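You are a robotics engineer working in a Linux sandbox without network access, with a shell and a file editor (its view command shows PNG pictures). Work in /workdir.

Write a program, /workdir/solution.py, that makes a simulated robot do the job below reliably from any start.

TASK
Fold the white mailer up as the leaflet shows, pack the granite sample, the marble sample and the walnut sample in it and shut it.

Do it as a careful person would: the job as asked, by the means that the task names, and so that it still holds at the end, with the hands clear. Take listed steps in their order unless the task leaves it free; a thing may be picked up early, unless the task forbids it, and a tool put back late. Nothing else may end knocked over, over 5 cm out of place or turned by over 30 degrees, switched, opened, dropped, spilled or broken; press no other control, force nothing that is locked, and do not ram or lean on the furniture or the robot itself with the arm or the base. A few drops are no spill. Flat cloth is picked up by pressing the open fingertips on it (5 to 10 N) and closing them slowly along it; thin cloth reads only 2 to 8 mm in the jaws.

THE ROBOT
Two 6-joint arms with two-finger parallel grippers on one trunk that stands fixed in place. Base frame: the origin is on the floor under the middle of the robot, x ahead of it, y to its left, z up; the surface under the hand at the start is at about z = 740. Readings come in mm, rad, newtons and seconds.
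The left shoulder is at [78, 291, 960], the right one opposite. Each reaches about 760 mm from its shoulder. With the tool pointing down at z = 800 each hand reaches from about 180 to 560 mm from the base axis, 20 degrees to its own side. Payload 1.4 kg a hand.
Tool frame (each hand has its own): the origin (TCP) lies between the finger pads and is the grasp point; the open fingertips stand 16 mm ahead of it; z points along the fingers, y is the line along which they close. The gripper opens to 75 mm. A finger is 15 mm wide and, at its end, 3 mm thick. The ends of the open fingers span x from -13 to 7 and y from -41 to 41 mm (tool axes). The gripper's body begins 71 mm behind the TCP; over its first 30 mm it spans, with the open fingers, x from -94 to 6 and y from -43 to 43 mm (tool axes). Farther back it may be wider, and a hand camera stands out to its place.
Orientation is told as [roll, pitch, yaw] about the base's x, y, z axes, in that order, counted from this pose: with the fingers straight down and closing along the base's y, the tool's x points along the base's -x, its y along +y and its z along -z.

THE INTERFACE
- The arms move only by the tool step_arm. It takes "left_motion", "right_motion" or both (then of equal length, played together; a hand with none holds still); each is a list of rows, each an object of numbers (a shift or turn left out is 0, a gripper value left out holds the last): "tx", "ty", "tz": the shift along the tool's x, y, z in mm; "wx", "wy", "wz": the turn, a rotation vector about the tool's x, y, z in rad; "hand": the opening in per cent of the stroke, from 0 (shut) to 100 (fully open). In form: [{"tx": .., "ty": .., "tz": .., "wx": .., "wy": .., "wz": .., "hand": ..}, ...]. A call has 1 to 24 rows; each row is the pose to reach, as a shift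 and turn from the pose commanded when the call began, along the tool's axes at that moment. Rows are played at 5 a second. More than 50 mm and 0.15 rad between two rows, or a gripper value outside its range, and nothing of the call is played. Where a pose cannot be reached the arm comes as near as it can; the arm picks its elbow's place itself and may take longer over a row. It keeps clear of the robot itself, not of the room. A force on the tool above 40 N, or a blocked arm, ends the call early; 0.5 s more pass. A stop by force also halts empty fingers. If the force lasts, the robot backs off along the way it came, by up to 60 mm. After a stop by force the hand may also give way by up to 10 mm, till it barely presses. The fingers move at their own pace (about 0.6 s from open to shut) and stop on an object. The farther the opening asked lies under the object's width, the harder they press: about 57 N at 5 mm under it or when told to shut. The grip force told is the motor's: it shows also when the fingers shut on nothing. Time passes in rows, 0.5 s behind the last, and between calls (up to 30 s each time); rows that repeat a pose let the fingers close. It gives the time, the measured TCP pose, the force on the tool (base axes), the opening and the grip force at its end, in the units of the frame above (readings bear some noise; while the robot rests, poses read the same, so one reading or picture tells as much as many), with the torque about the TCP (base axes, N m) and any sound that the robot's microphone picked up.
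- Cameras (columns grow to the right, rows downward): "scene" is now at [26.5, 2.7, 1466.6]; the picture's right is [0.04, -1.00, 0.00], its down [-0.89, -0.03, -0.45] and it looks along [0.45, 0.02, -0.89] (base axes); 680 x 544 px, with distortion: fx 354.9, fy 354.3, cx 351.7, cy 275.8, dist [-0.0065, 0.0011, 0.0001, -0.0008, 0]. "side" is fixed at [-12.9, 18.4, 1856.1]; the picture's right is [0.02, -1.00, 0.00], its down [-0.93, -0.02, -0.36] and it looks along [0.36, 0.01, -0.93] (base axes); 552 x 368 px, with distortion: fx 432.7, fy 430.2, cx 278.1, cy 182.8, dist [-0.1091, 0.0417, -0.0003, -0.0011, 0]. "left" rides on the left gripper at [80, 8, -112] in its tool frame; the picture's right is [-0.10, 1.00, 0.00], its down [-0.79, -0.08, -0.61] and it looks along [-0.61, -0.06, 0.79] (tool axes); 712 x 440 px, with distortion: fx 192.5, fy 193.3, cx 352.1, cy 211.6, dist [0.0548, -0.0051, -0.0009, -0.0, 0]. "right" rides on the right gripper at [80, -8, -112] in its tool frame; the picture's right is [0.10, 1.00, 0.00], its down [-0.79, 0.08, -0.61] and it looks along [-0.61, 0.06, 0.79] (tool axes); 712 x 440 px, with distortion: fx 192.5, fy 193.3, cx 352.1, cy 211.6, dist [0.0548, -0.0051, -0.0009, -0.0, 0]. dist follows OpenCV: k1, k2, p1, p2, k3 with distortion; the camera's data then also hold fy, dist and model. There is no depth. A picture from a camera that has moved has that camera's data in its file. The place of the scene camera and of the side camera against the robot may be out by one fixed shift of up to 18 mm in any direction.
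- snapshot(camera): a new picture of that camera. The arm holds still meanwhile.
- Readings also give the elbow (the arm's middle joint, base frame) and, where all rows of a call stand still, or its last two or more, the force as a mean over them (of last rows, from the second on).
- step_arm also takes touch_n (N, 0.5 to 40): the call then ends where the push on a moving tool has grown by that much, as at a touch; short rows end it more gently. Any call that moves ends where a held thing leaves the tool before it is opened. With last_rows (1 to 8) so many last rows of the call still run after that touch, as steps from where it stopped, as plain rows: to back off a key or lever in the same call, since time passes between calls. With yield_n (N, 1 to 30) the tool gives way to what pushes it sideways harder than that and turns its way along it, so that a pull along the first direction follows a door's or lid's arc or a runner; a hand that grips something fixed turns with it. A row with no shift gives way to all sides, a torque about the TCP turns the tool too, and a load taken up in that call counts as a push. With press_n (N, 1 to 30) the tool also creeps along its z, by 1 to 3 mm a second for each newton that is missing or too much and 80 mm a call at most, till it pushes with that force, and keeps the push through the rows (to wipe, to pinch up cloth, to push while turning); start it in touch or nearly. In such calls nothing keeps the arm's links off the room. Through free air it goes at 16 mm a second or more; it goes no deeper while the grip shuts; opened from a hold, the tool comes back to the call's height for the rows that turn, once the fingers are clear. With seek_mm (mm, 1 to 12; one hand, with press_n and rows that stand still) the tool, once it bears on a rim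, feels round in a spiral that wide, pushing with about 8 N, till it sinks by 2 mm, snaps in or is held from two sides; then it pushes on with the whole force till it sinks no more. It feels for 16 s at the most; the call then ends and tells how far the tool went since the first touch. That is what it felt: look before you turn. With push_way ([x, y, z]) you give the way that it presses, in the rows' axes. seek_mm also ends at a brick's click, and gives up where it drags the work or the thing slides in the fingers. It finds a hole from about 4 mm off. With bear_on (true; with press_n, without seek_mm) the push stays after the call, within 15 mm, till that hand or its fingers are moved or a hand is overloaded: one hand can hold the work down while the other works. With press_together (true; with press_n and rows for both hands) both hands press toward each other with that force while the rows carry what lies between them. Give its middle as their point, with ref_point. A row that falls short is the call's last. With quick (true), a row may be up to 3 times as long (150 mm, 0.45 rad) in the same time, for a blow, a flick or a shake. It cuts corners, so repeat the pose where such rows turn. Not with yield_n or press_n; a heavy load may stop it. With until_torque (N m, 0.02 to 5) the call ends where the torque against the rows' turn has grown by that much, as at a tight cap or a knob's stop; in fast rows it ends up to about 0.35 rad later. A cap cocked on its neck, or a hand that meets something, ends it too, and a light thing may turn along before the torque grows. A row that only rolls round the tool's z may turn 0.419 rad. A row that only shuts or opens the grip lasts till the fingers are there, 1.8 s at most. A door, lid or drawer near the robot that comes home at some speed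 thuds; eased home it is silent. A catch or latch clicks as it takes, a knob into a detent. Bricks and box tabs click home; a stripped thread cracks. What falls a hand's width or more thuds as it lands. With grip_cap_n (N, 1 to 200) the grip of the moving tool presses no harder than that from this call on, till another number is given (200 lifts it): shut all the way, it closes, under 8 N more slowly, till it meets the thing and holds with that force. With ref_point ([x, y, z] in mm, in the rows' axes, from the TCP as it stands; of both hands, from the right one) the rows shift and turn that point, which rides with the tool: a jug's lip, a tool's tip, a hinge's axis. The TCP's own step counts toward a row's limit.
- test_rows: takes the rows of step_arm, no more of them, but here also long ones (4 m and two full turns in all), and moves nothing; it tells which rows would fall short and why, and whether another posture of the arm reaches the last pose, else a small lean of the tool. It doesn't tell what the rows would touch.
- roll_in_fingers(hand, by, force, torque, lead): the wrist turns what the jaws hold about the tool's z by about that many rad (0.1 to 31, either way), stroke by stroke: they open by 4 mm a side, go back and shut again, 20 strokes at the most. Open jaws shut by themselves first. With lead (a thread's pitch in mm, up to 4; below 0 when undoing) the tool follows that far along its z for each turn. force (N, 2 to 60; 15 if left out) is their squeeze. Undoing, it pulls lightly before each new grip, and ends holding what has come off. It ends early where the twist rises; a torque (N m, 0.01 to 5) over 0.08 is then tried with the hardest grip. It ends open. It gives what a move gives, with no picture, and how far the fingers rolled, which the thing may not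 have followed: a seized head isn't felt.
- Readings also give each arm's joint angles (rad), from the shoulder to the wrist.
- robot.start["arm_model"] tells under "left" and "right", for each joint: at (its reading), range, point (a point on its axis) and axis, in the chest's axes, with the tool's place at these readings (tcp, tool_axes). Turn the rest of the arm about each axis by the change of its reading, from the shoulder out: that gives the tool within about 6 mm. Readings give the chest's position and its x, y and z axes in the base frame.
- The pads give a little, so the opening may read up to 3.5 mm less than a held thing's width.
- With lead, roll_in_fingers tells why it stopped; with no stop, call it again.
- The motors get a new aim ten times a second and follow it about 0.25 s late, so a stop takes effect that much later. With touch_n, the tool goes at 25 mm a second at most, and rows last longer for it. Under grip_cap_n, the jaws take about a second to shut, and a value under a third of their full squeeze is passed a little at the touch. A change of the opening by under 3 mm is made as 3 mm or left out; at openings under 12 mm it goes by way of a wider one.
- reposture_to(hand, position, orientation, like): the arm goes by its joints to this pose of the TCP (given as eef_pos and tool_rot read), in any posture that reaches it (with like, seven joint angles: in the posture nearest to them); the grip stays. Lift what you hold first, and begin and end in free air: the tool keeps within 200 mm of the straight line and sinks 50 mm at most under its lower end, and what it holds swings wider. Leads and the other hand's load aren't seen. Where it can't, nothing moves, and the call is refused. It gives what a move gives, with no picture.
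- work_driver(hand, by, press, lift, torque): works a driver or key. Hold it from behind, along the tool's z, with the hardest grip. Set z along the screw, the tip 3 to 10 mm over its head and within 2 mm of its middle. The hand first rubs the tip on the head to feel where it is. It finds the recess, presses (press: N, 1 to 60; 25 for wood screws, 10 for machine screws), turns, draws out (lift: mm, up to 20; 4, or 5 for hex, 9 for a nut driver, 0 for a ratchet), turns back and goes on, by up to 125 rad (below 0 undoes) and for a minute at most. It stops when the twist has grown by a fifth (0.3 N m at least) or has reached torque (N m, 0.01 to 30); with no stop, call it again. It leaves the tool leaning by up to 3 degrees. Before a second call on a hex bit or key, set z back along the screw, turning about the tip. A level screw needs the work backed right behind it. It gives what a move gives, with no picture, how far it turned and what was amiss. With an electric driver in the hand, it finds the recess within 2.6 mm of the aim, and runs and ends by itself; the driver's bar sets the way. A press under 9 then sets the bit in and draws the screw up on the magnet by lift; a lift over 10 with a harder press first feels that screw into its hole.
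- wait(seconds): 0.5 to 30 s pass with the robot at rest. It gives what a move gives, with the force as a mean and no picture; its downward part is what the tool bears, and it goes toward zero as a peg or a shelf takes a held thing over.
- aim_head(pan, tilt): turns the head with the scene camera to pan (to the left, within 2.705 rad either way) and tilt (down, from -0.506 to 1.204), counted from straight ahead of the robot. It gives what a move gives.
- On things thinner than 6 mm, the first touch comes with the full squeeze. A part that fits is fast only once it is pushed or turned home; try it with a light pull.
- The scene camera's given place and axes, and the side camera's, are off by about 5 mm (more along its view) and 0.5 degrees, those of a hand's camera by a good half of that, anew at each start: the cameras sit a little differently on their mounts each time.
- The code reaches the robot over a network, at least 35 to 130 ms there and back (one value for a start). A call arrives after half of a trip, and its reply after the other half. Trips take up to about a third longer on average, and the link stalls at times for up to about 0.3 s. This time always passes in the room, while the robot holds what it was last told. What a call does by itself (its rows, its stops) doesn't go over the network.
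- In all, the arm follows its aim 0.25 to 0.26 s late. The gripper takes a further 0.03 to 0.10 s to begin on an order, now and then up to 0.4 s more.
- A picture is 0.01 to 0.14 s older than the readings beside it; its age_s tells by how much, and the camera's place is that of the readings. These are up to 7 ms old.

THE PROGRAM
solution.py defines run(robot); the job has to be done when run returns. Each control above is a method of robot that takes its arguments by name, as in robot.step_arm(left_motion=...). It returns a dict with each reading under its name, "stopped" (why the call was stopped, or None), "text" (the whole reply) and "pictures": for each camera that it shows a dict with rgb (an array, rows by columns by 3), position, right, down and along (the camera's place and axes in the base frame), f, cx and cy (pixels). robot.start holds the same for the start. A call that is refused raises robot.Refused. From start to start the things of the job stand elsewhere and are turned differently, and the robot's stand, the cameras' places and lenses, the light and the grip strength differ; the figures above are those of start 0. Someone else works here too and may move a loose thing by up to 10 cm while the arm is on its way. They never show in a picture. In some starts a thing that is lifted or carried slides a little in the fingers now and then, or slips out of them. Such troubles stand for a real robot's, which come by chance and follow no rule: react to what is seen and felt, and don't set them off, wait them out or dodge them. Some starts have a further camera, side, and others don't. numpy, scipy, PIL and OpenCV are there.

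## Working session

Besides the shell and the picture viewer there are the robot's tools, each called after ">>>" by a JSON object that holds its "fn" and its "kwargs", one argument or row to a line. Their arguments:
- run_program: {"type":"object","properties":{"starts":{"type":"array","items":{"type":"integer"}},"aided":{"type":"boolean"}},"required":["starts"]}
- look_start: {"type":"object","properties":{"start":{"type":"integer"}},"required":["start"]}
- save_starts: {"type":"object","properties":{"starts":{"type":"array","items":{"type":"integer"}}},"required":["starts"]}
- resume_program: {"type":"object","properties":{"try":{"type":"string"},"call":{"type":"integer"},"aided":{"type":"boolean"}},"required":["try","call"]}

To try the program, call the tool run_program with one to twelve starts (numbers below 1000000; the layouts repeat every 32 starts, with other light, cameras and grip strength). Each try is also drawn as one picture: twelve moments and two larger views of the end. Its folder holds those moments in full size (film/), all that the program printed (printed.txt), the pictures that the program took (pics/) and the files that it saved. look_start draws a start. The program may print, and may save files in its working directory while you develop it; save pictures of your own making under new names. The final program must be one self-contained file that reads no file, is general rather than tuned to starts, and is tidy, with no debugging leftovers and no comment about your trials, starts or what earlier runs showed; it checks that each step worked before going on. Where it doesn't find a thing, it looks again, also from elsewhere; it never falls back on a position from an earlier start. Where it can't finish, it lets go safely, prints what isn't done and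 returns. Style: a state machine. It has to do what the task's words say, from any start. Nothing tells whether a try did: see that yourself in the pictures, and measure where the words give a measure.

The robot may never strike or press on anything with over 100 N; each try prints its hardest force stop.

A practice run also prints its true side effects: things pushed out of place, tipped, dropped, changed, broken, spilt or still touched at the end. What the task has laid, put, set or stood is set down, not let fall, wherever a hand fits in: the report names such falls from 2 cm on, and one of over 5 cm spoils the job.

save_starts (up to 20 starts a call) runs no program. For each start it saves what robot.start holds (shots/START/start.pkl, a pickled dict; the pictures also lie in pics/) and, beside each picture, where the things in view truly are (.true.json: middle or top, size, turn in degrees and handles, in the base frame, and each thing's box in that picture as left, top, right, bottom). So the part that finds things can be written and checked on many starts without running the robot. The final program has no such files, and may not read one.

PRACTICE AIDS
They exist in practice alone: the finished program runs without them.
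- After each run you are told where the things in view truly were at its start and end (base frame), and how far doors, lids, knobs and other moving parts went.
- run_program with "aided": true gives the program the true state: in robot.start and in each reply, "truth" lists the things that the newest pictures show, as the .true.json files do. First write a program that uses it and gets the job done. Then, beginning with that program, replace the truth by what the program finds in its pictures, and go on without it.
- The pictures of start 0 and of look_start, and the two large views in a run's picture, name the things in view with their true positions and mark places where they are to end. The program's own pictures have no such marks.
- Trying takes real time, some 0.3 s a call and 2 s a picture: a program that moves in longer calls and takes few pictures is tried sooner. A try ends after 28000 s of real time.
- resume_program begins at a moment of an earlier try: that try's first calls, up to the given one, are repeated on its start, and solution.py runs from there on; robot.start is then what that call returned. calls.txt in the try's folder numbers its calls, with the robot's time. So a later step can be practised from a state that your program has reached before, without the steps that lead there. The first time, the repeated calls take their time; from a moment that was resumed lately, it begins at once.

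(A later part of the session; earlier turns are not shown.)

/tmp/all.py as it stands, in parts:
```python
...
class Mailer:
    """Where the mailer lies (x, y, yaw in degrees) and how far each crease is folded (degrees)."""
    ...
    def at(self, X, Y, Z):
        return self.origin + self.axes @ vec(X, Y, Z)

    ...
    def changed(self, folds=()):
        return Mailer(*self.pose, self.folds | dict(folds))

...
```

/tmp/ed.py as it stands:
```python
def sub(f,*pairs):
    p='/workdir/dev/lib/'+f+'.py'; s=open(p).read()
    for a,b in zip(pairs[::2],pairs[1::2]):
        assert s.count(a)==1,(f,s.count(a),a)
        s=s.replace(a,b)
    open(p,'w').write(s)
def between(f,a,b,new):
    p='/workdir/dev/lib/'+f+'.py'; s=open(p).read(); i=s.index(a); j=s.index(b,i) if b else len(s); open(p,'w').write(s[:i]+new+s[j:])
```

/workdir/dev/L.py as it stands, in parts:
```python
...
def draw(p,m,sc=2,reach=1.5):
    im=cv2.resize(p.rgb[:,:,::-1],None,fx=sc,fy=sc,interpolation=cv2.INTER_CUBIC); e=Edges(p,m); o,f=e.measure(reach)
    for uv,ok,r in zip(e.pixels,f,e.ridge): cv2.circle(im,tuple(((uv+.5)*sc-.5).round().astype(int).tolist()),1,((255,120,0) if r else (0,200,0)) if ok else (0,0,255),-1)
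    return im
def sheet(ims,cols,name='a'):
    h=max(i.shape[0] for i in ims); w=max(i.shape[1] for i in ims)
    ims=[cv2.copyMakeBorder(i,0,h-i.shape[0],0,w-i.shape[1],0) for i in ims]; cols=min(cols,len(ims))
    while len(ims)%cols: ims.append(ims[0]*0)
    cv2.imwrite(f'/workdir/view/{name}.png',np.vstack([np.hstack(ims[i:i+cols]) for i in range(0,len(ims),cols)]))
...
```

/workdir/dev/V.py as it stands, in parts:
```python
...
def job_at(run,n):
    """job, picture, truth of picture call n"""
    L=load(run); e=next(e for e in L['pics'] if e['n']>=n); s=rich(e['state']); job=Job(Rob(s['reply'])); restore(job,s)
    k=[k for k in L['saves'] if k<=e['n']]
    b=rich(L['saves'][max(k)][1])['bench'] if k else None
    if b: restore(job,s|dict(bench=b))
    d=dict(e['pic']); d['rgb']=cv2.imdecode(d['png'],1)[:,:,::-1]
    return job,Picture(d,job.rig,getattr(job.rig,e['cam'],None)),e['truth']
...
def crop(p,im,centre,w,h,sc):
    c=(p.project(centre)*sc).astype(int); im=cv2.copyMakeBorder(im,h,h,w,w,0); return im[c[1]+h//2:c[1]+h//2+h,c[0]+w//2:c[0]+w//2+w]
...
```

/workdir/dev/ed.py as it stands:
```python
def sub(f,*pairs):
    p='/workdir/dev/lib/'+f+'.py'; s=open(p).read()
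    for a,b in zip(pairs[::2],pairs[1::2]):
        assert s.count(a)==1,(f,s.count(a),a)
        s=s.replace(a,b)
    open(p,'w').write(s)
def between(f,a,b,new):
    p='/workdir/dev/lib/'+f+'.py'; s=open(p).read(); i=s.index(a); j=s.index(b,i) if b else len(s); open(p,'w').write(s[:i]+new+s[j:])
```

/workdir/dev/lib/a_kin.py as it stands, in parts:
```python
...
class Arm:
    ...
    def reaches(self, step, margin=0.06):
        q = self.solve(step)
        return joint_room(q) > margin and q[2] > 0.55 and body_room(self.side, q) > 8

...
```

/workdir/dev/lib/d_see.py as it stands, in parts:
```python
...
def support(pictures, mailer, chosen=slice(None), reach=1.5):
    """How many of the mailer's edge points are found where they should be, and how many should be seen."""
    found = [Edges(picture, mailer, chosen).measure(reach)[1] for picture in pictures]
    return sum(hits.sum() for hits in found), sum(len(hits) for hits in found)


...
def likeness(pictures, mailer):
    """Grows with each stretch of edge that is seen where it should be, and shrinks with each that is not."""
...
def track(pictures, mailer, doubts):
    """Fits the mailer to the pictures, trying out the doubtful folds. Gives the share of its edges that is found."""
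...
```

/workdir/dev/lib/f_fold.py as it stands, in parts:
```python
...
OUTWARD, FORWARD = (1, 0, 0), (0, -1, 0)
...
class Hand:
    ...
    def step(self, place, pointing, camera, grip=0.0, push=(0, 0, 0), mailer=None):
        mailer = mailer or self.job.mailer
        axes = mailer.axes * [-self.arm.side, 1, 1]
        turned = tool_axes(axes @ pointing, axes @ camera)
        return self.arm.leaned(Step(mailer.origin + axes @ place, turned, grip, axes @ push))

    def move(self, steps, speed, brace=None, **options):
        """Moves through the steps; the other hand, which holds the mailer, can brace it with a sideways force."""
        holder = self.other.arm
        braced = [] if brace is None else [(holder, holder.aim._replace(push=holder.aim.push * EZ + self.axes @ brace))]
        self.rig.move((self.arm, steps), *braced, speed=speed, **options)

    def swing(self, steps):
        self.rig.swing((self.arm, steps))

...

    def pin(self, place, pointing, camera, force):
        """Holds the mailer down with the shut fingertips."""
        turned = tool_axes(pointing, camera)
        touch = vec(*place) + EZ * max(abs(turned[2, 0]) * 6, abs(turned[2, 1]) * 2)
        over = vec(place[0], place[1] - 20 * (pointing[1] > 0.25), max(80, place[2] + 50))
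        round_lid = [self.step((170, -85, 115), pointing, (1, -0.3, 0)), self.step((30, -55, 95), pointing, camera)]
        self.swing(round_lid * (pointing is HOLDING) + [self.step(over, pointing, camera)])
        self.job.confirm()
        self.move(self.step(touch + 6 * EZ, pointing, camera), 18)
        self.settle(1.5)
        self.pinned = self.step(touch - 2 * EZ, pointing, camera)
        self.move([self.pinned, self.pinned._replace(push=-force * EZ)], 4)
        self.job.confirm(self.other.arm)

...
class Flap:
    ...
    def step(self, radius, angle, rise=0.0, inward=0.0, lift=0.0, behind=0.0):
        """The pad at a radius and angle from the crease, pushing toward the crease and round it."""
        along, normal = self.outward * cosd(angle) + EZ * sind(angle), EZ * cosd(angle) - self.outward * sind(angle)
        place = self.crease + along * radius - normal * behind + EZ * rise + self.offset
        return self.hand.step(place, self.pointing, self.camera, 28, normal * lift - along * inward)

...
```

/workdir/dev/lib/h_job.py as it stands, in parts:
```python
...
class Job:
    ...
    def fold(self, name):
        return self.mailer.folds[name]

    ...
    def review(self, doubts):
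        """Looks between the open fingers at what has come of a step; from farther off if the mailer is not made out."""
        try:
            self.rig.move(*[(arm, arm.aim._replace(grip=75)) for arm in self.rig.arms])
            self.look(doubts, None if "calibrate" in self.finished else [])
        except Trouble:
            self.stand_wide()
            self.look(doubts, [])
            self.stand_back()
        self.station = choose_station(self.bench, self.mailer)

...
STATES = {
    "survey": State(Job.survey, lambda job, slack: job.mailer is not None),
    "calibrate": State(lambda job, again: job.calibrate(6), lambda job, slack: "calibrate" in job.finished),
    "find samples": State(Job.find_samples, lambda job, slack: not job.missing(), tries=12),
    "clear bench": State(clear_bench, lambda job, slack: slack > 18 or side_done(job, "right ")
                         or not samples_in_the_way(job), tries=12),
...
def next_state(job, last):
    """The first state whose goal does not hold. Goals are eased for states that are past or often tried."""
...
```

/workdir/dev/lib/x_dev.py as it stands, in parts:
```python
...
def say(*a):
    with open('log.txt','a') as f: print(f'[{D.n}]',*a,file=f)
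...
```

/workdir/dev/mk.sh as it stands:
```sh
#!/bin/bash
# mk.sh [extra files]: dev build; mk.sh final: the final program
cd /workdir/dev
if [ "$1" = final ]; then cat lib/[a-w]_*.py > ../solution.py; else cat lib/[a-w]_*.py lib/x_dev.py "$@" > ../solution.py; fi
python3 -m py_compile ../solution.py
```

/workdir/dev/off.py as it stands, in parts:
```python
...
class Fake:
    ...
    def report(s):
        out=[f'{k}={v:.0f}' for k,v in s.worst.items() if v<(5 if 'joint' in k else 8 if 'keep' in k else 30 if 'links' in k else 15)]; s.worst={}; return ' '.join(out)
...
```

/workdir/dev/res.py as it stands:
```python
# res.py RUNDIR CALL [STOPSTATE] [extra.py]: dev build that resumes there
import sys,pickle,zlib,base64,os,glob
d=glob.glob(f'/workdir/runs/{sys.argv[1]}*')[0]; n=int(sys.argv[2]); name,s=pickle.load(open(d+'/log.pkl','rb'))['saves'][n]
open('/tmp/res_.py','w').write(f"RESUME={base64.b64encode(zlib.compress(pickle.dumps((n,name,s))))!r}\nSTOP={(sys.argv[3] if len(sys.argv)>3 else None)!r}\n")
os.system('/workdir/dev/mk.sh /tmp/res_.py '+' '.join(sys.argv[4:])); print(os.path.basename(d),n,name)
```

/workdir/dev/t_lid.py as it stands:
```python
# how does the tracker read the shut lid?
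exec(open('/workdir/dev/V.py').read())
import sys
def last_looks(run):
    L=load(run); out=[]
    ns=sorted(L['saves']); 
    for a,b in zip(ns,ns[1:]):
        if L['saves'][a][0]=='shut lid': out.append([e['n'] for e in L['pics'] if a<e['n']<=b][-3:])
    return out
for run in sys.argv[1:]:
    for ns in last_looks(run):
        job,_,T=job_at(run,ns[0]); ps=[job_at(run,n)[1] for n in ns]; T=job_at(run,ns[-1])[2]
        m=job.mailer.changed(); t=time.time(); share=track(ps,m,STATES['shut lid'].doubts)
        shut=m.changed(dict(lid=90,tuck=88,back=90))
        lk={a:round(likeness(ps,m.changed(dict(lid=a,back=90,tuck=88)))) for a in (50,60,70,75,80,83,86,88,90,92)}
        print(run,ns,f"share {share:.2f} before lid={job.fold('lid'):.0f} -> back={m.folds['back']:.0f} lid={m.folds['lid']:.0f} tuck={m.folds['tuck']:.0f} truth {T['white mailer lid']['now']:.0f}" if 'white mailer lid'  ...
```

>>> {"fn": "resume_program", "kwargs": {
  "try": "064_start10",
  "call": 765,
  "aided": true
}}

```text
start 10: the program ran to its end; ended at 1585 s after 177 calls; force stops 0; side effects: none; picture: runs/068_start10/film.png
truly, at the start (base frame, mm): white mailer middle [283.0, 25.0, 741.0], turned -80.0 degrees; granite sample middle [222.0, 404.0, 749.0], turned -110.0 degrees; white mailer inside top [287.0, 26.0, 743.0], turned -80.0 degrees; marble sample middle [409.0, 321.0, 749.0], turned -87.0 degrees; walnut sample middle [479.0, -182.0, 749.0], turned -68.0 degrees; white mailer right outer wall middle [307.0, -113.0, 741.0], turned to 0.0 degrees (shut 90.0, open 0.0); white mailer right front ear middle [216.0, -121.0, 741.0], turned to -0.0 degrees (shut 90.0, open 0.0); white mailer front wall middle [192.0, 9.0, 741.0], turned to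 0.0 degrees (shut 90.0, open 0.0); white mailer right wall top middle [313.0, -147.0, 741.0], turned to 0.0 degrees (shut 90.0, open 0.0); white mailer right back ear middle [396.0, -90.0, 741.0], turned to 0.0 degrees (shut 90.0, open 0.0); white mailer back wall middle [375.0, 41.0, 741.0], turned to -0.0 degrees (shut 90.0, open 0.0); white mailer right inner wall middle [319.0, -181.0, 741.0], turned to 0.0 degrees (shut 90.0, open 0.0); white mailer left inner wall middle [248.0, 231.0, 741.0], turned to 0.0 degrees (shut 90.0, open 0.0); white mailer left back ear middle [351.0, 171.0, 741.0], turned to 0.0 degrees (shut 90.0, open 0.0); white mailer left wall top middle [254.0, 197.0, 741.0], turned to 0.0 degrees (shut 90.0, open 0.0); white mailer left outer wall middle [260.0, 163.0, 741.0], turned to 0.0 degrees (shut 90.0, open 0.0)
truly, at the end (base frame, mm): white mailer middle [399.0, -11.0, 741.0], turned -89.0 degrees; granite sample middle [397.0, 39.0, 752.0], turned -89.0 degrees; white mailer inside top [403.0, -11.0, 743.0], turned -89.0 degrees; marble sample middle [403.0, -11.0, 752.0], turned -92.0 degrees; walnut sample middle [403.0, -63.0, 752.0], turned -88.0 degrees; white mailer left wall top middle [397.0, 94.0, 804.0], turned to 92.9 degrees (shut 90.0, open 0.0); white mailer right wall top middle [400.0, -117.0, 804.0], turned to 92.3 degrees (shut 90.0, open 0.0); white mailer left outer wall middle [397.0, 97.0, 773.0], turned to 89.6 degrees (shut 90.0, open 0.0); white mailer right outer wall middle [400.0, -120.0, 773.0], turned to 89.6 degrees (shut 90.0, open 0.0); white mailer left inner wall middle [397.0, 90.0, 773.0], turned to 86.4 degrees (shut 90.0, open 0.0); white mailer right inner wall middle [400.0, -113.0,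 773.0], turned to 87.0 degrees (shut 90.0, open 0.0); white mailer left lid wing middle [398.0, 83.0, 779.0], turned to 95.8 degrees (shut 90.0, open 0.0); white mailer right lid wing middle [401.0, -106.0, 779.0], turned to 94.9 degrees (shut 90.0, open 0.0); white mailer lid middle [399.0, -11.0, 802.0], turned to 91.5 degrees (shut 90.0, open 0.0); white mailer front wall middle [337.0, -12.0, 773.0], turned to 89.7 degrees (shut 90.0, open 0.0); white mailer tuck flap middle [340.0, -12.0, 772.0], turned to 88.1 degrees (shut 90.0, open 0.0)
truly, parts that move: white mailer right outer wall turns from 90 (shut) to 0 (open) degrees: 0 at the start, 0 to 89.6 on the way, 89.6 at the end; white mailer right front ear turns from 90 (shut) to 0 (open) degrees: -0 at the start, -0 to -0 on the way, -0 at the end; white mailer front wall turns from 90 (shut) to 0 (open) degrees: 0 at the start, 0 to 91.2 on the way, 89.7 at the end; white mailer right wall top turns from 90 (shut) to 0 (open) degrees: 0 at the start, 0 to 92.4 on the way, 92.3 at the end; white mailer right back ear turns from 90 (shut) to 0 (open) degrees: 0 at the start, 0 to 0 on the way, 0 at the end; white mailer back wall turns from 90 (shut) to 0 (open) degrees: -0 at the start, -0 to 91.2 on the way, 90.7 at the end; white mailer right inner wall turns from 90 (shut) to 0 (open) degrees: 0 at the start, 0 to 87 on the way, 87 at the end; white mailer left inner wall turns from 90 (shut) to 0 (open) degrees: 0 at the start, 0 to 93.3 on the way, 86.4 at the end
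end shut lid {'bring mailer': 6, 'place mailer': 2, 'front wall': 1, 'pack granite': 1, 'shut lid': 4}
```

```bash
cd /workdir; cut -c1-250 runs/068_start10/log.txt | head -50
```

```text
[765] >>> shut lid  t=0 real=0
[790]    = [386.9 -11.4 -90. ]/[396. -10. -90.] front=93/91 back=91/89 lid=47/47 tuck=84/62 lw=92/96 rw=91/95 
[790] >>> shut lid 1 t=1393 real=75
[792]       pin:1014 [234.  -54.3 131.7] [0 2 1] g75 lid=47 tuck=62 [396.0, -10.0, -90.0]
[795]       pin:1016 [234.1 -54.3 131.6] [0 1 0] g75 lid=47 tuck=62 [396.0, -10.0, -90.0]
[797]       settle:368 [234.1 -54.3 131.6] [0 1 0] g75 lid=47 tuck=62 [396.0, -10.0, -90.0]
[799]       pin:1019 [234.1 -54.3 131.7] [0 1 1] g75 lid=47 tuck=62 [396.0, -10.0, -90.0]
[803]       shut_lid:1522 [  9.5 -33.2 203.9] [ 4 -4 -2] g53 tuck=62 lid=47 [396.0, -10.0, -90.0]
[807]       shut_lid:1525 [ -3.9 -40.   91.2] [ 1 -4  2] g32 tuck=102 lid=74 [396.0, -10.0, -90.0]
[808]    ! step_arm ['stopped in row 2 (right hand): the held thing left the tool; the commanded pose is now the measured one']
[809]       shut_lid:1525 [ -4.3 -45.4  82. ] [ 0 -1  0] g30 tuck=99 lid=78 [398.0, -11.0, -89.0]
[811]       shut_lid:1525 [ -4.3 -45.3  82. ] [ 0 -1  0] g30 tuck=98 lid=78 [398.0, -11.0, -89.0]
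[813]       shut_lid:1525 [ -3.7 -42.5  81.6] [ 2 -4  3] g30 tuck=98 lid=80 [398.0, -11.0, -89.0]
[815]       shut_lid:1529 [ -4.6 -71.1  45.6] [ 0 -2 15] g60 tuck=88 lid=92 [398.0, -11.0, -89.0]
[818]       shut_lid:1531 [  7.5 -29.6 197.8] [ 1 -3 -2] g54 lid=92 tuck=88 [398.0, -11.0, -89.0]
[820]       shut_lid:1531 [  8.5 -31.5 205. ] [ 3 -3 -3] g54 lid=92 tuck=88 [398.0, -11.0, -89.0]
[822]       shut_lid:1533 [237.7 -56.4 129.5] [0 0 0] g0 lid=92 tuck=88 [398.0, -11.0, -89.0]
[824]       unpin:1033 [237.4 -56.  129.7] [-1  0 -1] g0 lid=92 tuck=88 [398.0, -10.0, -89.0]
[826]       shut_lid:1535 [237.4 -56.  129.7] [0 1 0] g0 lid=92 tuck=88 [398.0, -10.0, -89.0]
[830]       review:1880 [237.1 -55.7 129.7] [1 2 2] g75 lid=92 tuck=88 [398.0, -10.0, -89.0]
[833]    = [389.2  -8.  -89.9]/[398. -10. -89.] front=89/90 back=91 lid=47/92 tuck=87/88 lw=91/96 lt=90/95 li=90/85 rw=91/95 
[833] >>> shut lid 2 t=1445 real=152
[835]       pin:1014 [238.1 -58.6 129.7] [0 1 0] g75 lid=92 tuck=88 [398.0, -10.0, -89.0]
[838]       pin:1016 [238.1 -58.7 129.7] [0 2 0] g75 lid=92 tuck=88 [398.0, -10.0, -89.0]
[840]       settle:368 [238.1 -58.7 129.7] [-1  1  0] g75 lid=92 tuck=88 [398.0, -10.0, -89.0]
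[842]       pin:1019 [238.1 -58.7 129.7] [0 1 0] g75 lid=92 tuck=88 [398.0, -10.0, -89.0]
[846]       shut_lid:1522 [  8.  -32.5 203.5] [ 2  0 -2] g54 lid=92 tuck=88 [398.0, -10.0, -89.0]
[848]    track 2 share 0.74 moved 1.5 [388.7  -9.9 -89.8]
[850]       shut_lid:1525 [ -7.7 -27.2 100.2] [0 0 2] g32 lid=92 tuck=88 [398.0, -10.0, -89.0]
[852]       shut_lid:1525 [ -6.4 -36.5  90.4] [2 0 3] g32 lid=92 tuck=88 [398.0, -10.0, -89.0]
[854]       shut_lid:1529 [  0.4 -75.6  45.3] [ 4 -9 24] g60 tuck=88 lid=92 [398.0, -10.0, -89.0]
[857]       shut_lid:1531 [  6.7 -30.8 197.2] [ 3 -2 -1] g54 lid=92 tuck=88 [398.0, -10.0, -89.0]
[859]       shut_lid:1531 [  8.  -31.  205.7] [ 3 -5 -2] g54 lid=92 tuck=88 [398.0, -10.0, -89.0]
[861]       shut_lid:1533 [236.2 -58.1 128.4] [0 4 1] g0 lid=92 tuck=88 [398.0, -10.0, -89.0]
[863]       unpin:1033 [236.2 -58.2 128.3] [-1  1  0] g0 lid=92 tuck=88 [398.0, -11.0, -89.0]
[865]       shut_lid:1535 [236.3 -58.2 128.3] [-1  2 -1] g0 lid=92 tuck=88 [398.0, -11.0, -89.0]
[867]       review:1880 [234.8 -57.2 128.2] [ 0 -1 -1] g75 lid=92 tuck=88 [398.0, -11.0, -89.0]
[870]    = [389.2  -8.9 -89.6]/[398. -11. -89.] front=89/90 back=91 lid=47/92 tuck=88/88 lw=92/96 li=90/86 rw=91/95 
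[870] >>> shut lid 3 t=1492 real=218
[872]       pin:1014 [235.6 -58.2 128.3] [ 0 -2  0] g75 lid=92 tuck=88 [398.0, -11.0, -89.0]
[875]       pin:1016 [235.7 -58.2 128.3] [ 0 -2  0] g75 lid=92 tuck=88 [398.0, -11.0, -89.0]
[877]       settle:368 [235.6 -58.2 128.3] [ 0 -1  0] g75 lid=92 tuck=88 [398.0, -11.0, -89.0]
[879]       pin:1019 [235.6 -58.1 128.3] [ 1 -1  0] g75 lid=92 tuck=88 [398.0, -11.0, -89.0]
[883]       shut_lid:1522 [  8.4 -32.7 205.3] [ 4 -4 -3] g53 lid=92 tuck=88 [398.0, -11.0, -89.0]
[885]    track 2 share 0.74 moved 0.8 [389.1 -10.5 -89.8]
[887]       shut_lid:1525 [ -7.3 -27.6 100.9] [1 0 2] g31 lid=92 tuck=88 [398.0, -11.0, -89.0]
[889]       shut_lid:1525 [ -7.4 -35.1  89.8] [0 1 2] g31 lid=92 tuck=88 [398.0, -11.0, -89.0]
[891]       shut_lid:1529 [  0.1 -75.   44.1] [  4 -11  26] g60 tuck=88 lid=92 [398.0, -11.0, -89.0]
[894]       shut_lid:1531 [  5.8 -30.4 196.5] [ 2 -3 -2] g54 lid=92 tuck=88 [398.0, -11.0, -89.0]
[896]       shut_lid:1531 [  7.1 -30.8 203.5] [ 3 -2 -2] g54 lid=92 tuck=88 [398.0, -11.0, -89.0]
```

```bash
cd /workdir/dev; cat > /tmp/t.py <<'EOF'
exec(open('/workdir/dev/V.py').read())
ims=[]
for run,ns in (('068_start10',[788,789,790]),('068_start10',[831,832,833])):
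    job,_,T=job_at(run,ns[0]); ps=[job_at(run,n)[1] for n in ns]
    m=job.mailer.changed()
    track(ps,m,STATES['shut lid'].doubts)
    print([[ (round(likeness([p],m.changed(dict(lid=a)))),*map(int,support([p],m.changed(dict(lid=a))))) for a in (m.folds['lid'],90)] for p in ps])
    for p in ps:
        s=2.2*(1 if p.arm else 1.6); ims.append(crop(p,draw(p,m,s),m.at(0,0,70),480,400,s))
sheet(ims,3)
EOF
python3 /tmp/t.py
```

```text
[[(95, 327, 353), (75, 204, 223)], [(36, 110, 140), (22, 94, 158)], [(44, 131, 144), (39, 145, 163)]]
[[(90, 318, 361), (83, 276, 277)], [(26, 100, 142), (32, 135, 156)], [(28, 108, 134), (37, 151, 163)]]
```

View /workdir/view/a.png

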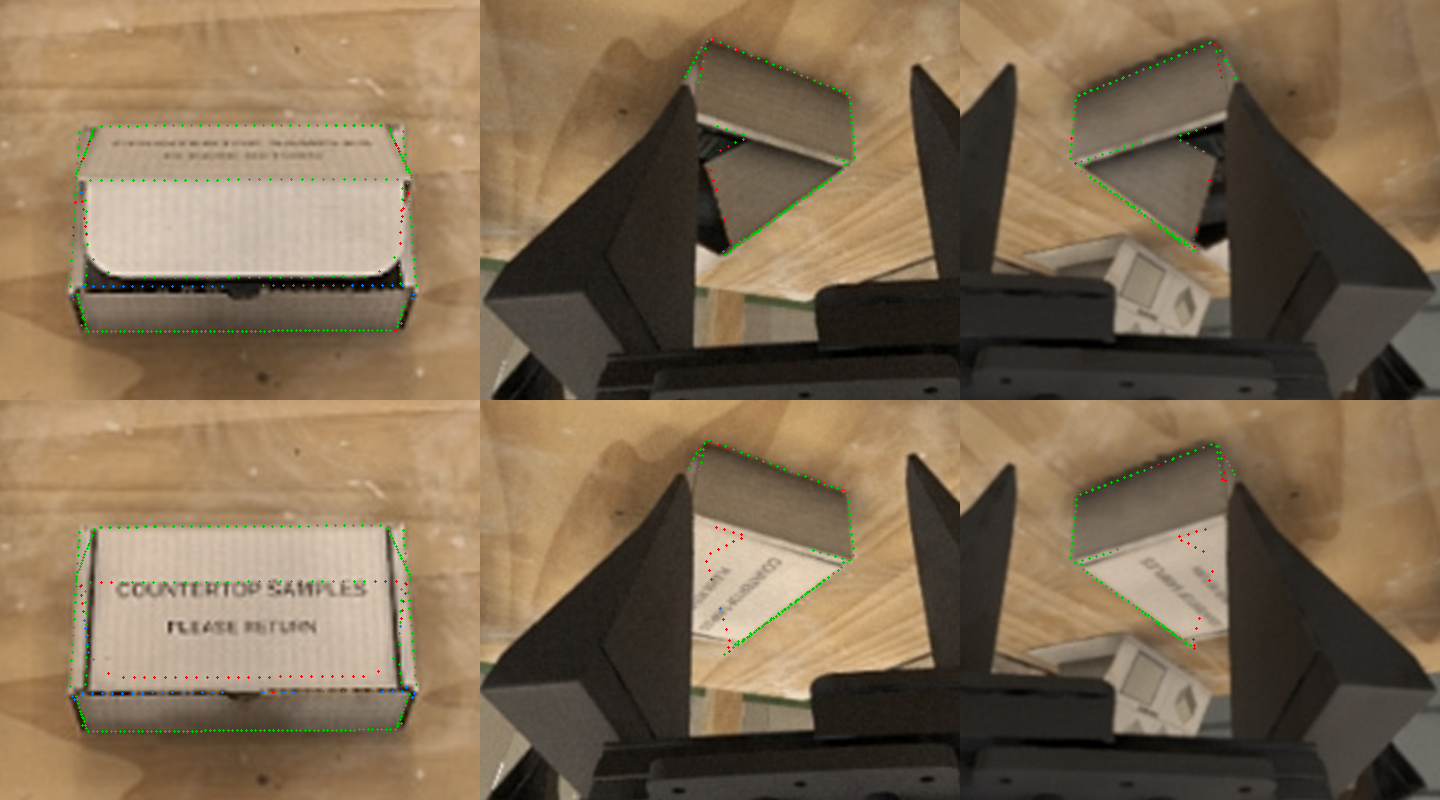

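```bash
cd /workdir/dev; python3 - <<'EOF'
from ed import *
sub('h_job','''        """Looks between the open fingers at what has come of a step; from farther off if the mailer is not made out."""
        try:
            self.rig.move(*[(arm, arm.aim._replace(grip=75)) for arm in self.rig.arms])
''','''        """Looks at what has come of a step, and again from farther off if the mailer is not made out."""
        try:
            if self.fold("lid") > 25:
                self.rig.swing(*[(hand.arm, hand.abreast()) for hand in self.hands])
''')
sub('f_fold','''    def pin(self, place, pointing, camera, force):''','''    def abreast(self):
        """The step from which the camera sees, between the open fingers, how far the lid is down."""
        return self.step((235, 15, 120), (-0.4, 0, -1), OUTWARD, 75, mailer=self.job.station)

    def pin(self, place, pointing, camera, force):''')
EOF
python3 - <<'EOF'
exec(open('/workdir/dev/V.py').read())
job=job_at('068_start10',831)[0]
for x,y in ((382,-10),(382,-60),(450,-10),(450,-60)):
    job.station=Mailer(x,y,-90); print([(h.arm.reaches(h.abreast()),h.abreast().R[:,2].round(2)) for h in job.hands])
EOF
sed -i '/PEEK/d' /tmp/x.py; python3 res.py 064_start10 765 none /tmp/x.py
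```

```text
[(np.True_, array([ 0. , -0.4, -0.9])), (np.True_, array([-0. ,  0.4, -0.9]))]
[(np.True_, array([ 0. , -0.4, -0.9])), (np.True_, array([-0. ,  0.4, -0.9]))]
[(np.True_, array([ 0. , -0.4, -0.9])), (np.True_, array([-0. ,  0.4, -0.9]))]
[(np.True_, array([ 0. , -0.4, -0.9])), (np.True_, array([-0. ,  0.4, -0.9]))]
064_start10 765 shut lid
```

>>> {"fn": "resume_program", "kwargs": {
  "try": "064_start10",
  "call": 765,
  "aided": true
}}

```text
start 10: the program ran to its end; ended at 1446 s after 52 calls; force stops 0; side effects: none; picture: runs/069_start10/film.png
truly, at the start (base frame, mm): white mailer middle [283.0, 25.0, 741.0], turned -80.0 degrees; granite sample middle [222.0, 404.0, 749.0], turned -110.0 degrees; white mailer inside top [287.0, 26.0, 743.0], turned -80.0 degrees; marble sample middle [409.0, 321.0, 749.0], turned -87.0 degrees; walnut sample middle [479.0, -182.0, 749.0], turned -68.0 degrees; white mailer right outer wall middle [307.0, -113.0, 741.0], turned to 0.0 degrees (shut 90.0, open 0.0); white mailer right front ear middle [216.0, -121.0, 741.0], turned to -0.0 degrees (shut 90.0, open 0.0); white mailer front wall middle [192.0, 9.0, 741.0], turned to 0.0 degrees (shut 90.0, open 0.0); white mailer right wall top middle [313.0, -147.0, 741.0], turned to 0.0 degrees (shut 90.0, open 0.0); white mailer right back ear middle [396.0, -90.0, 741.0], turned to 0.0 degrees (shut 90.0, open 0.0); white mailer back wall middle [375.0, 41.0, 741.0], turned to -0.0 degrees (shut 90.0, open 0.0); white mailer right inner wall middle [319.0, -181.0, 741.0], turned to 0.0 degrees (shut 90.0, open 0.0); white mailer left inner wall middle [248.0, 231.0, 741.0], turned to 0.0 degrees (shut 90.0, open 0.0);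 white mailer left back ear middle [351.0, 171.0, 741.0], turned to 0.0 degrees (shut 90.0, open 0.0); white mailer left wall top middle [254.0, 197.0, 741.0], turned to 0.0 degrees (shut 90.0, open 0.0); white mailer left outer wall middle [260.0, 163.0, 741.0], turned to 0.0 degrees (shut 90.0, open 0.0)
truly, at the end (base frame, mm): white mailer middle [398.0, -11.0, 742.0], turned -89.0 degrees; granite sample middle [397.0, 40.0, 752.0], turned -89.0 degrees; white mailer inside top [402.0, -11.0, 743.0], turned -89.0 degrees; marble sample middle [403.0, -10.0, 752.0], turned -93.0 degrees; walnut sample middle [402.0, -63.0, 752.0], turned -88.0 degrees; white mailer right wall top middle [399.0, -116.0, 804.0], turned to 92.4 degrees (shut 90.0, open 0.0); white mailer left wall top middle [397.0, 94.0, 804.0], turned to 94.9 degrees (shut 90.0, open 0.0); white mailer right outer wall middle [399.0, -119.0, 773.0], turned to 89.6 degrees (shut 90.0, open 0.0); white mailer left outer wall middle [397.0, 98.0, 773.0], turned to 89.6 degrees (shut 90.0, open 0.0); white mailer left inner wall middle [397.0, 91.0, 773.0], turned to 85.5 degrees (shut 90.0, open 0.0); white mailer right inner wall middle [399.0, -112.0, 773.0], turned to 87.0 degrees (shut 90.0, open 0.0); white mailer right lid wing middle [400.0, -106.0, 779.0], turned to 94.9 degrees (shut 90.0, open 0.0); white mailer left lid wing middle [398.0, 84.0, 779.0], turned to 95.8 degrees (shut 90.0, open 0.0); white mailer lid middle [399.0, -11.0, 802.0], turned to 91.5 degrees (shut 90.0, open 0.0); white mailer back wall middle [459.0, -10.0, 773.0], turned to 90.7 degrees (shut 90.0, open 0.0); white mailer tuck flap middle [339.0, -12.0, 772.0], turned to 88.1 degrees (shut 90.0, open 0.0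)
truly, parts that move: white mailer right outer wall turns from 90 (shut) to 0 (open) degrees: 0 at the start, 0 to 89.6 on the way, 89.6 at the end; white mailer right front ear turns from 90 (shut) to 0 (open) degrees: -0 at the start, -0 to -0 on the way, -0 at the end; white mailer front wall turns from 90 (shut) to 0 (open) degrees: 0 at the start, 0 to 91.2 on the way, 89.7 at the end; white mailer right wall top turns from 90 (shut) to 0 (open) degrees: 0 at the start, 0 to 92.4 on the way, 92.4 at the end; white mailer right back ear turns from 90 (shut) to 0 (open) degrees: 0 at the start, 0 to 0 on the way, 0 at the end; white mailer back wall turns from 90 (shut) to 0 (open) degrees: -0 at the start, -0 to 91.2 on the way, 90.7 at the end; white mailer right inner wall turns from 90 (shut) to 0 (open) degrees: 0 at the start, 0 to 87 on the way, 87 at the end; white mailer left inner wall turns from 90 (shut) to 0 (open) degrees: 0 at the start, 0 to 93.3 on the way, 85.5 at the end
end None {'bring mailer': 6, 'place mailer': 2, 'front wall': 1, 'pack granite': 1, 'shut lid': 1}
```

```bash
cd /workdir; cut -c1-250 runs/069_start10/log.txt | head -30; cd dev; python3 t_lid.py 069_start10
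```

```text
[765] >>> shut lid  t=0 real=0
[790]    = [388.   -8.6 -90.1]/[396. -11. -90.] front=94/91 back=91/90 lid=46/47 tuck=84/62 lw=89/96 lt=90/86 rw=94/95 
[790] >>> shut lid 1 t=1394 real=67
[802]    ! step_arm ['stopped in row 2 (right hand): the held thing left the tool; the commanded pose is now the measured one']
[817]    = [389.2  -7.2 -90. ]/[398. -11. -89.] front=88/91 back=92/91 lid=86/92 tuck=87/88 lw=91/96 lt=90/95 li=90/86 rw=91/95 
[817] FINISHED t=1446 real=128
069_start10 [788, 789, 790] share 0.89 before lid=90 -> back=91 lid=46 tuck=84 truth 47 {50: 222, 60: 144, 70: 125, 75: 126, 80: 128, 83: 124, 86: 116, 88: 126, 90: 149, 92: 158} 1.6s
069_start10 [815, 816, 817] share 0.84 before lid=90 -> back=92 lid=85 tuck=87 truth 92 {50: 169, 60: 154, 70: 143, 75: 156, 80: 162, 83: 161, 86: 181, 88: 186, 90: 185, 92: 191} 1.4s
```

```bash
cd /workdir/dev; sed -i "s/(('068_start10',\[788,789,790\]),('068_start10',\[831,832,833\]))/(('069_start10',[788,789,790]),('069_start10',[815,816,817]))/; s/(m.folds\['lid'\],90)/(46,48,50,86,90)/; s/480,400,s/400,300,s/" /tmp/t.py; python3 /tmp/t.py
```

```text
[[(87, 304, 328), (83, 295, 326), (76, 260, 303), (56, 174, 185), (80, 216, 234)], [(59, 127, 171), (50, 123, 174), (36, 119, 179), (7, 75, 193), (19, 115, 235)], [(92, 179, 190), (91, 179, 196), (76, 167, 197), (48, 126, 212), (55, 166, 260)]]
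[[(89, 311, 357), (98, 325, 360), (89, 290, 303), (79, 229, 234), (87, 289, 293)], [(37, 102, 194), (37, 105, 199), (35, 105, 199), (48, 171, 235), (54, 181, 233)], [(34, 105, 190), (37, 108, 193), (36, 115, 197), (52, 183, 224), (53, 188, 222)]]
```

View /workdir/view/a.png

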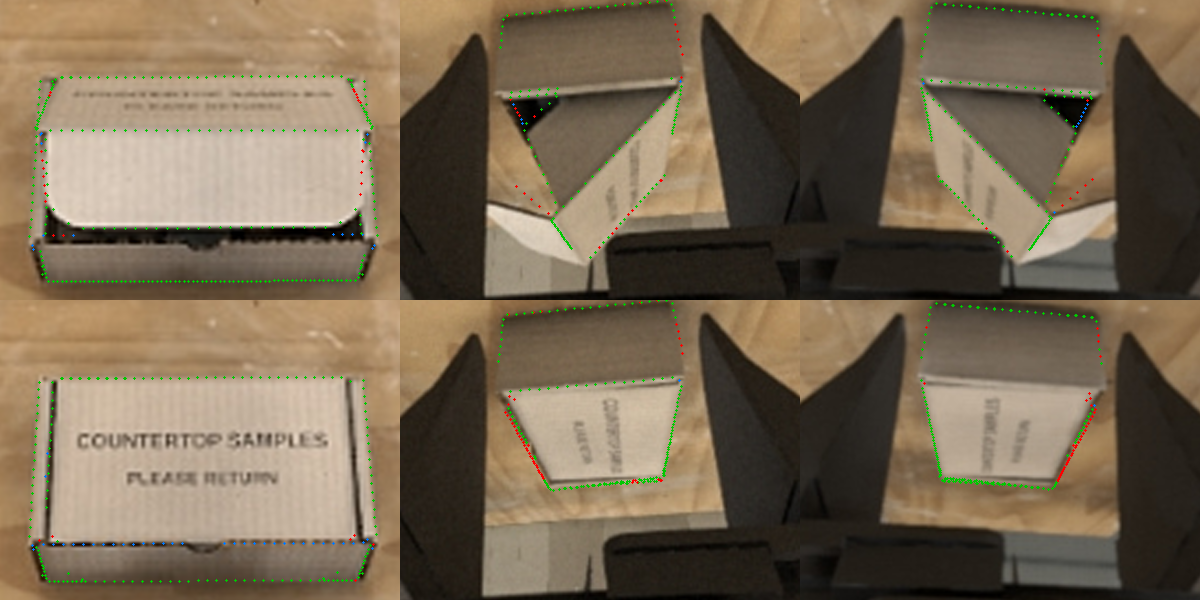

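```bash
cd /workdir/dev; cat > /tmp/x.py <<'EOF'
def begin(job,name):
    global PEEK
    job.review(STATES['left side'].doubts); say(report(job))
    PEEK=(0,['scene','right'],'left','front back lfe lbe lo lt li')
    return next_state(job,name)
EOF
python3 res.py 064_start9 505 "flatten wing" /tmp/x.py
```

```text
064_start9 505 left side
```

>>> {"fn": "resume_program", "kwargs": {
  "try": "064_start9",
  "call": 505,
  "aided": true
}}

```text
start 9: the program ran to its end; ended at 1577 s after 710 calls; force stops 3, the hardest at 46 N; side effects: none; picture: runs/070_start9/film.png
truly, at the start (base frame, mm): white mailer middle [471.0, -16.0, 741.0], turned -133.0 degrees; granite sample middle [417.0, 221.0, 749.0], turned 30.0 degrees; white mailer inside top [474.0, -19.0, 743.0], turned -133.0 degrees; marble sample middle [554.0, 263.0, 749.0], turned -104.0 degrees; walnut sample middle [708.0, -349.0, 749.0], turned 85.0 degrees; white mailer right front ear middle [314.0, -51.0, 741.0], turned to -0.0 degrees (shut 90.0, open 0.0); white mailer right outer wall middle [376.0, -119.0, 741.0], turned to 0.0 degrees (shut 90.0, open 0.0); white mailer right wall top middle [353.0, -145.0, 741.0], turned to 0.0 degrees (shut 90.0, open 0.0); white mailer right inner wall middle [330.0, -170.0, 741.0], turned to 0.0 degrees (shut 90.0, open 0.0); white mailer right back ear middle [449.0, -175.0, 741.0], turned to 0.0 degrees (shut 90.0, open 0.0); white mailer front wall middle [403.0, 47.0, 741.0], turned to 0.0 degrees (shut 90.0, open 0.0); white mailer back wall middle [540.0, -79.0, 741.0], turned to -0.0 degrees (shut 90.0, open 0.0); white mailer right lid wing middle [526.0, -230.0, 741.0], turned to 0.0 degrees (shut 90.0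, open 0.0); white mailer left front ear middle [493.0, 144.0, 741.0], turned to -0.0 degrees (shut 90.0, open 0.0); white mailer lid middle [607.0, -141.0, 741.0], turned to -0.0 degrees (shut 90.0, open 0.0); white mailer left outer wall middle [566.0, 87.0, 741.0], turned to 0.0 degrees (shut 90.0, open 0.0)
truly, at the end (base frame, mm): white mailer middle [374.0, 10.0, 800.0], turned -93.0 degrees; granite sample middle [418.0, 346.0, 749.0], turned 50.0 degrees; white mailer inside top [376.0, 10.0, 797.0], turned -93.0 degrees; marble sample middle [554.0, 263.0, 749.0], turned -104.0 degrees; walnut sample middle [491.0, -407.0, 749.0], turned 77.0 degrees; white mailer right inner wall middle [362.0, -199.0, 800.0], turned to -0.1 degrees (shut 90.0, open 0.0); white mailer right wall top middle [364.0, -165.0, 800.0], turned to -0.2 degrees (shut 90.0, open 0.0); white mailer left wall top middle [394.0, 179.0, 804.0], turned to 90.6 degrees (shut 90.0, open 0.0); white mailer left outer wall middle [385.0, 149.0, 802.0], turned to 8.0 degrees (shut 90.0, open 0.0); white mailer right outer wall middle [366.0, -130.0, 800.0], turned to -0.4 degrees (shut 90.0, open 0.0); white mailer left inner wall middle [416.0, 155.0, 812.0], turned to 38.5 degrees (shut 90.0, open 0.0); white mailer left front ear middle [397.0, 118.0, 842.0], turned to 81.2 degrees (shut 90.0, open 0.0); white mailer right front ear middle [387.0, -94.0, 842.0], turned to 93.3 degrees (shut 90.0, open 0.0); white mailer left back ear middle [428.0, 109.0, 769.0], turned to 97.5 degrees (shut 90.0, open 0.0); white mailer right back ear middle [418.0, -98.0, 769.0], turned to 88.9 degrees (shut 90.0, open 0.0)
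truly, parts that move: white mailer right front ear turns from 90 (shut) to 0 (open) degrees: -0 at the start, -0 to 93.4 on the way, 93.3 at the end; white mailer right outer wall turns from 90 (shut) to 0 (open) degrees: 0 at the start, -0.5 to 0.2 on the way, -0.4 at the end; white mailer right wall top turns from 90 (shut) to 0 (open) degrees: 0 at the start, -0.2 to 0.2 on the way, -0.2 at the end; white mailer right inner wall turns from 90 (shut) to 0 (open) degrees: 0 at the start, -0.1 to 0.3 on the way, -0.1 at the end; white mailer right back ear turns from 90 (shut) to 0 (open) degrees: 0 at the start, 0 to 90.3 on the way, 88.9 at the end; white mailer front wall turns from 90 (shut) to 0 (open) degrees: 0 at the start, 0 to 92.2 on the way, 90.3 at the end; white mailer back wall turns from 90 (shut) to 0 (open) degrees: -0 at the start, -0 to 92.2 on the way, 75.7 at the end; white mailer right lid wing turns from 90 (shut) to 0 (open) degrees: 0 at the start, 0 to 34.5 on the way, 34.2 at the end
left ears: a move ended early: stopped in row 5 (right hand): the force on the tool passed its limit at 40 N (the readings are from after the stop); the commanded pose is now the measured one
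end place mailer {'clear bench': 2, 'bring mailer': 4, 'place mailer': 4, 'left ears': 2, 'square walls': 3, 'left side': 3}
```

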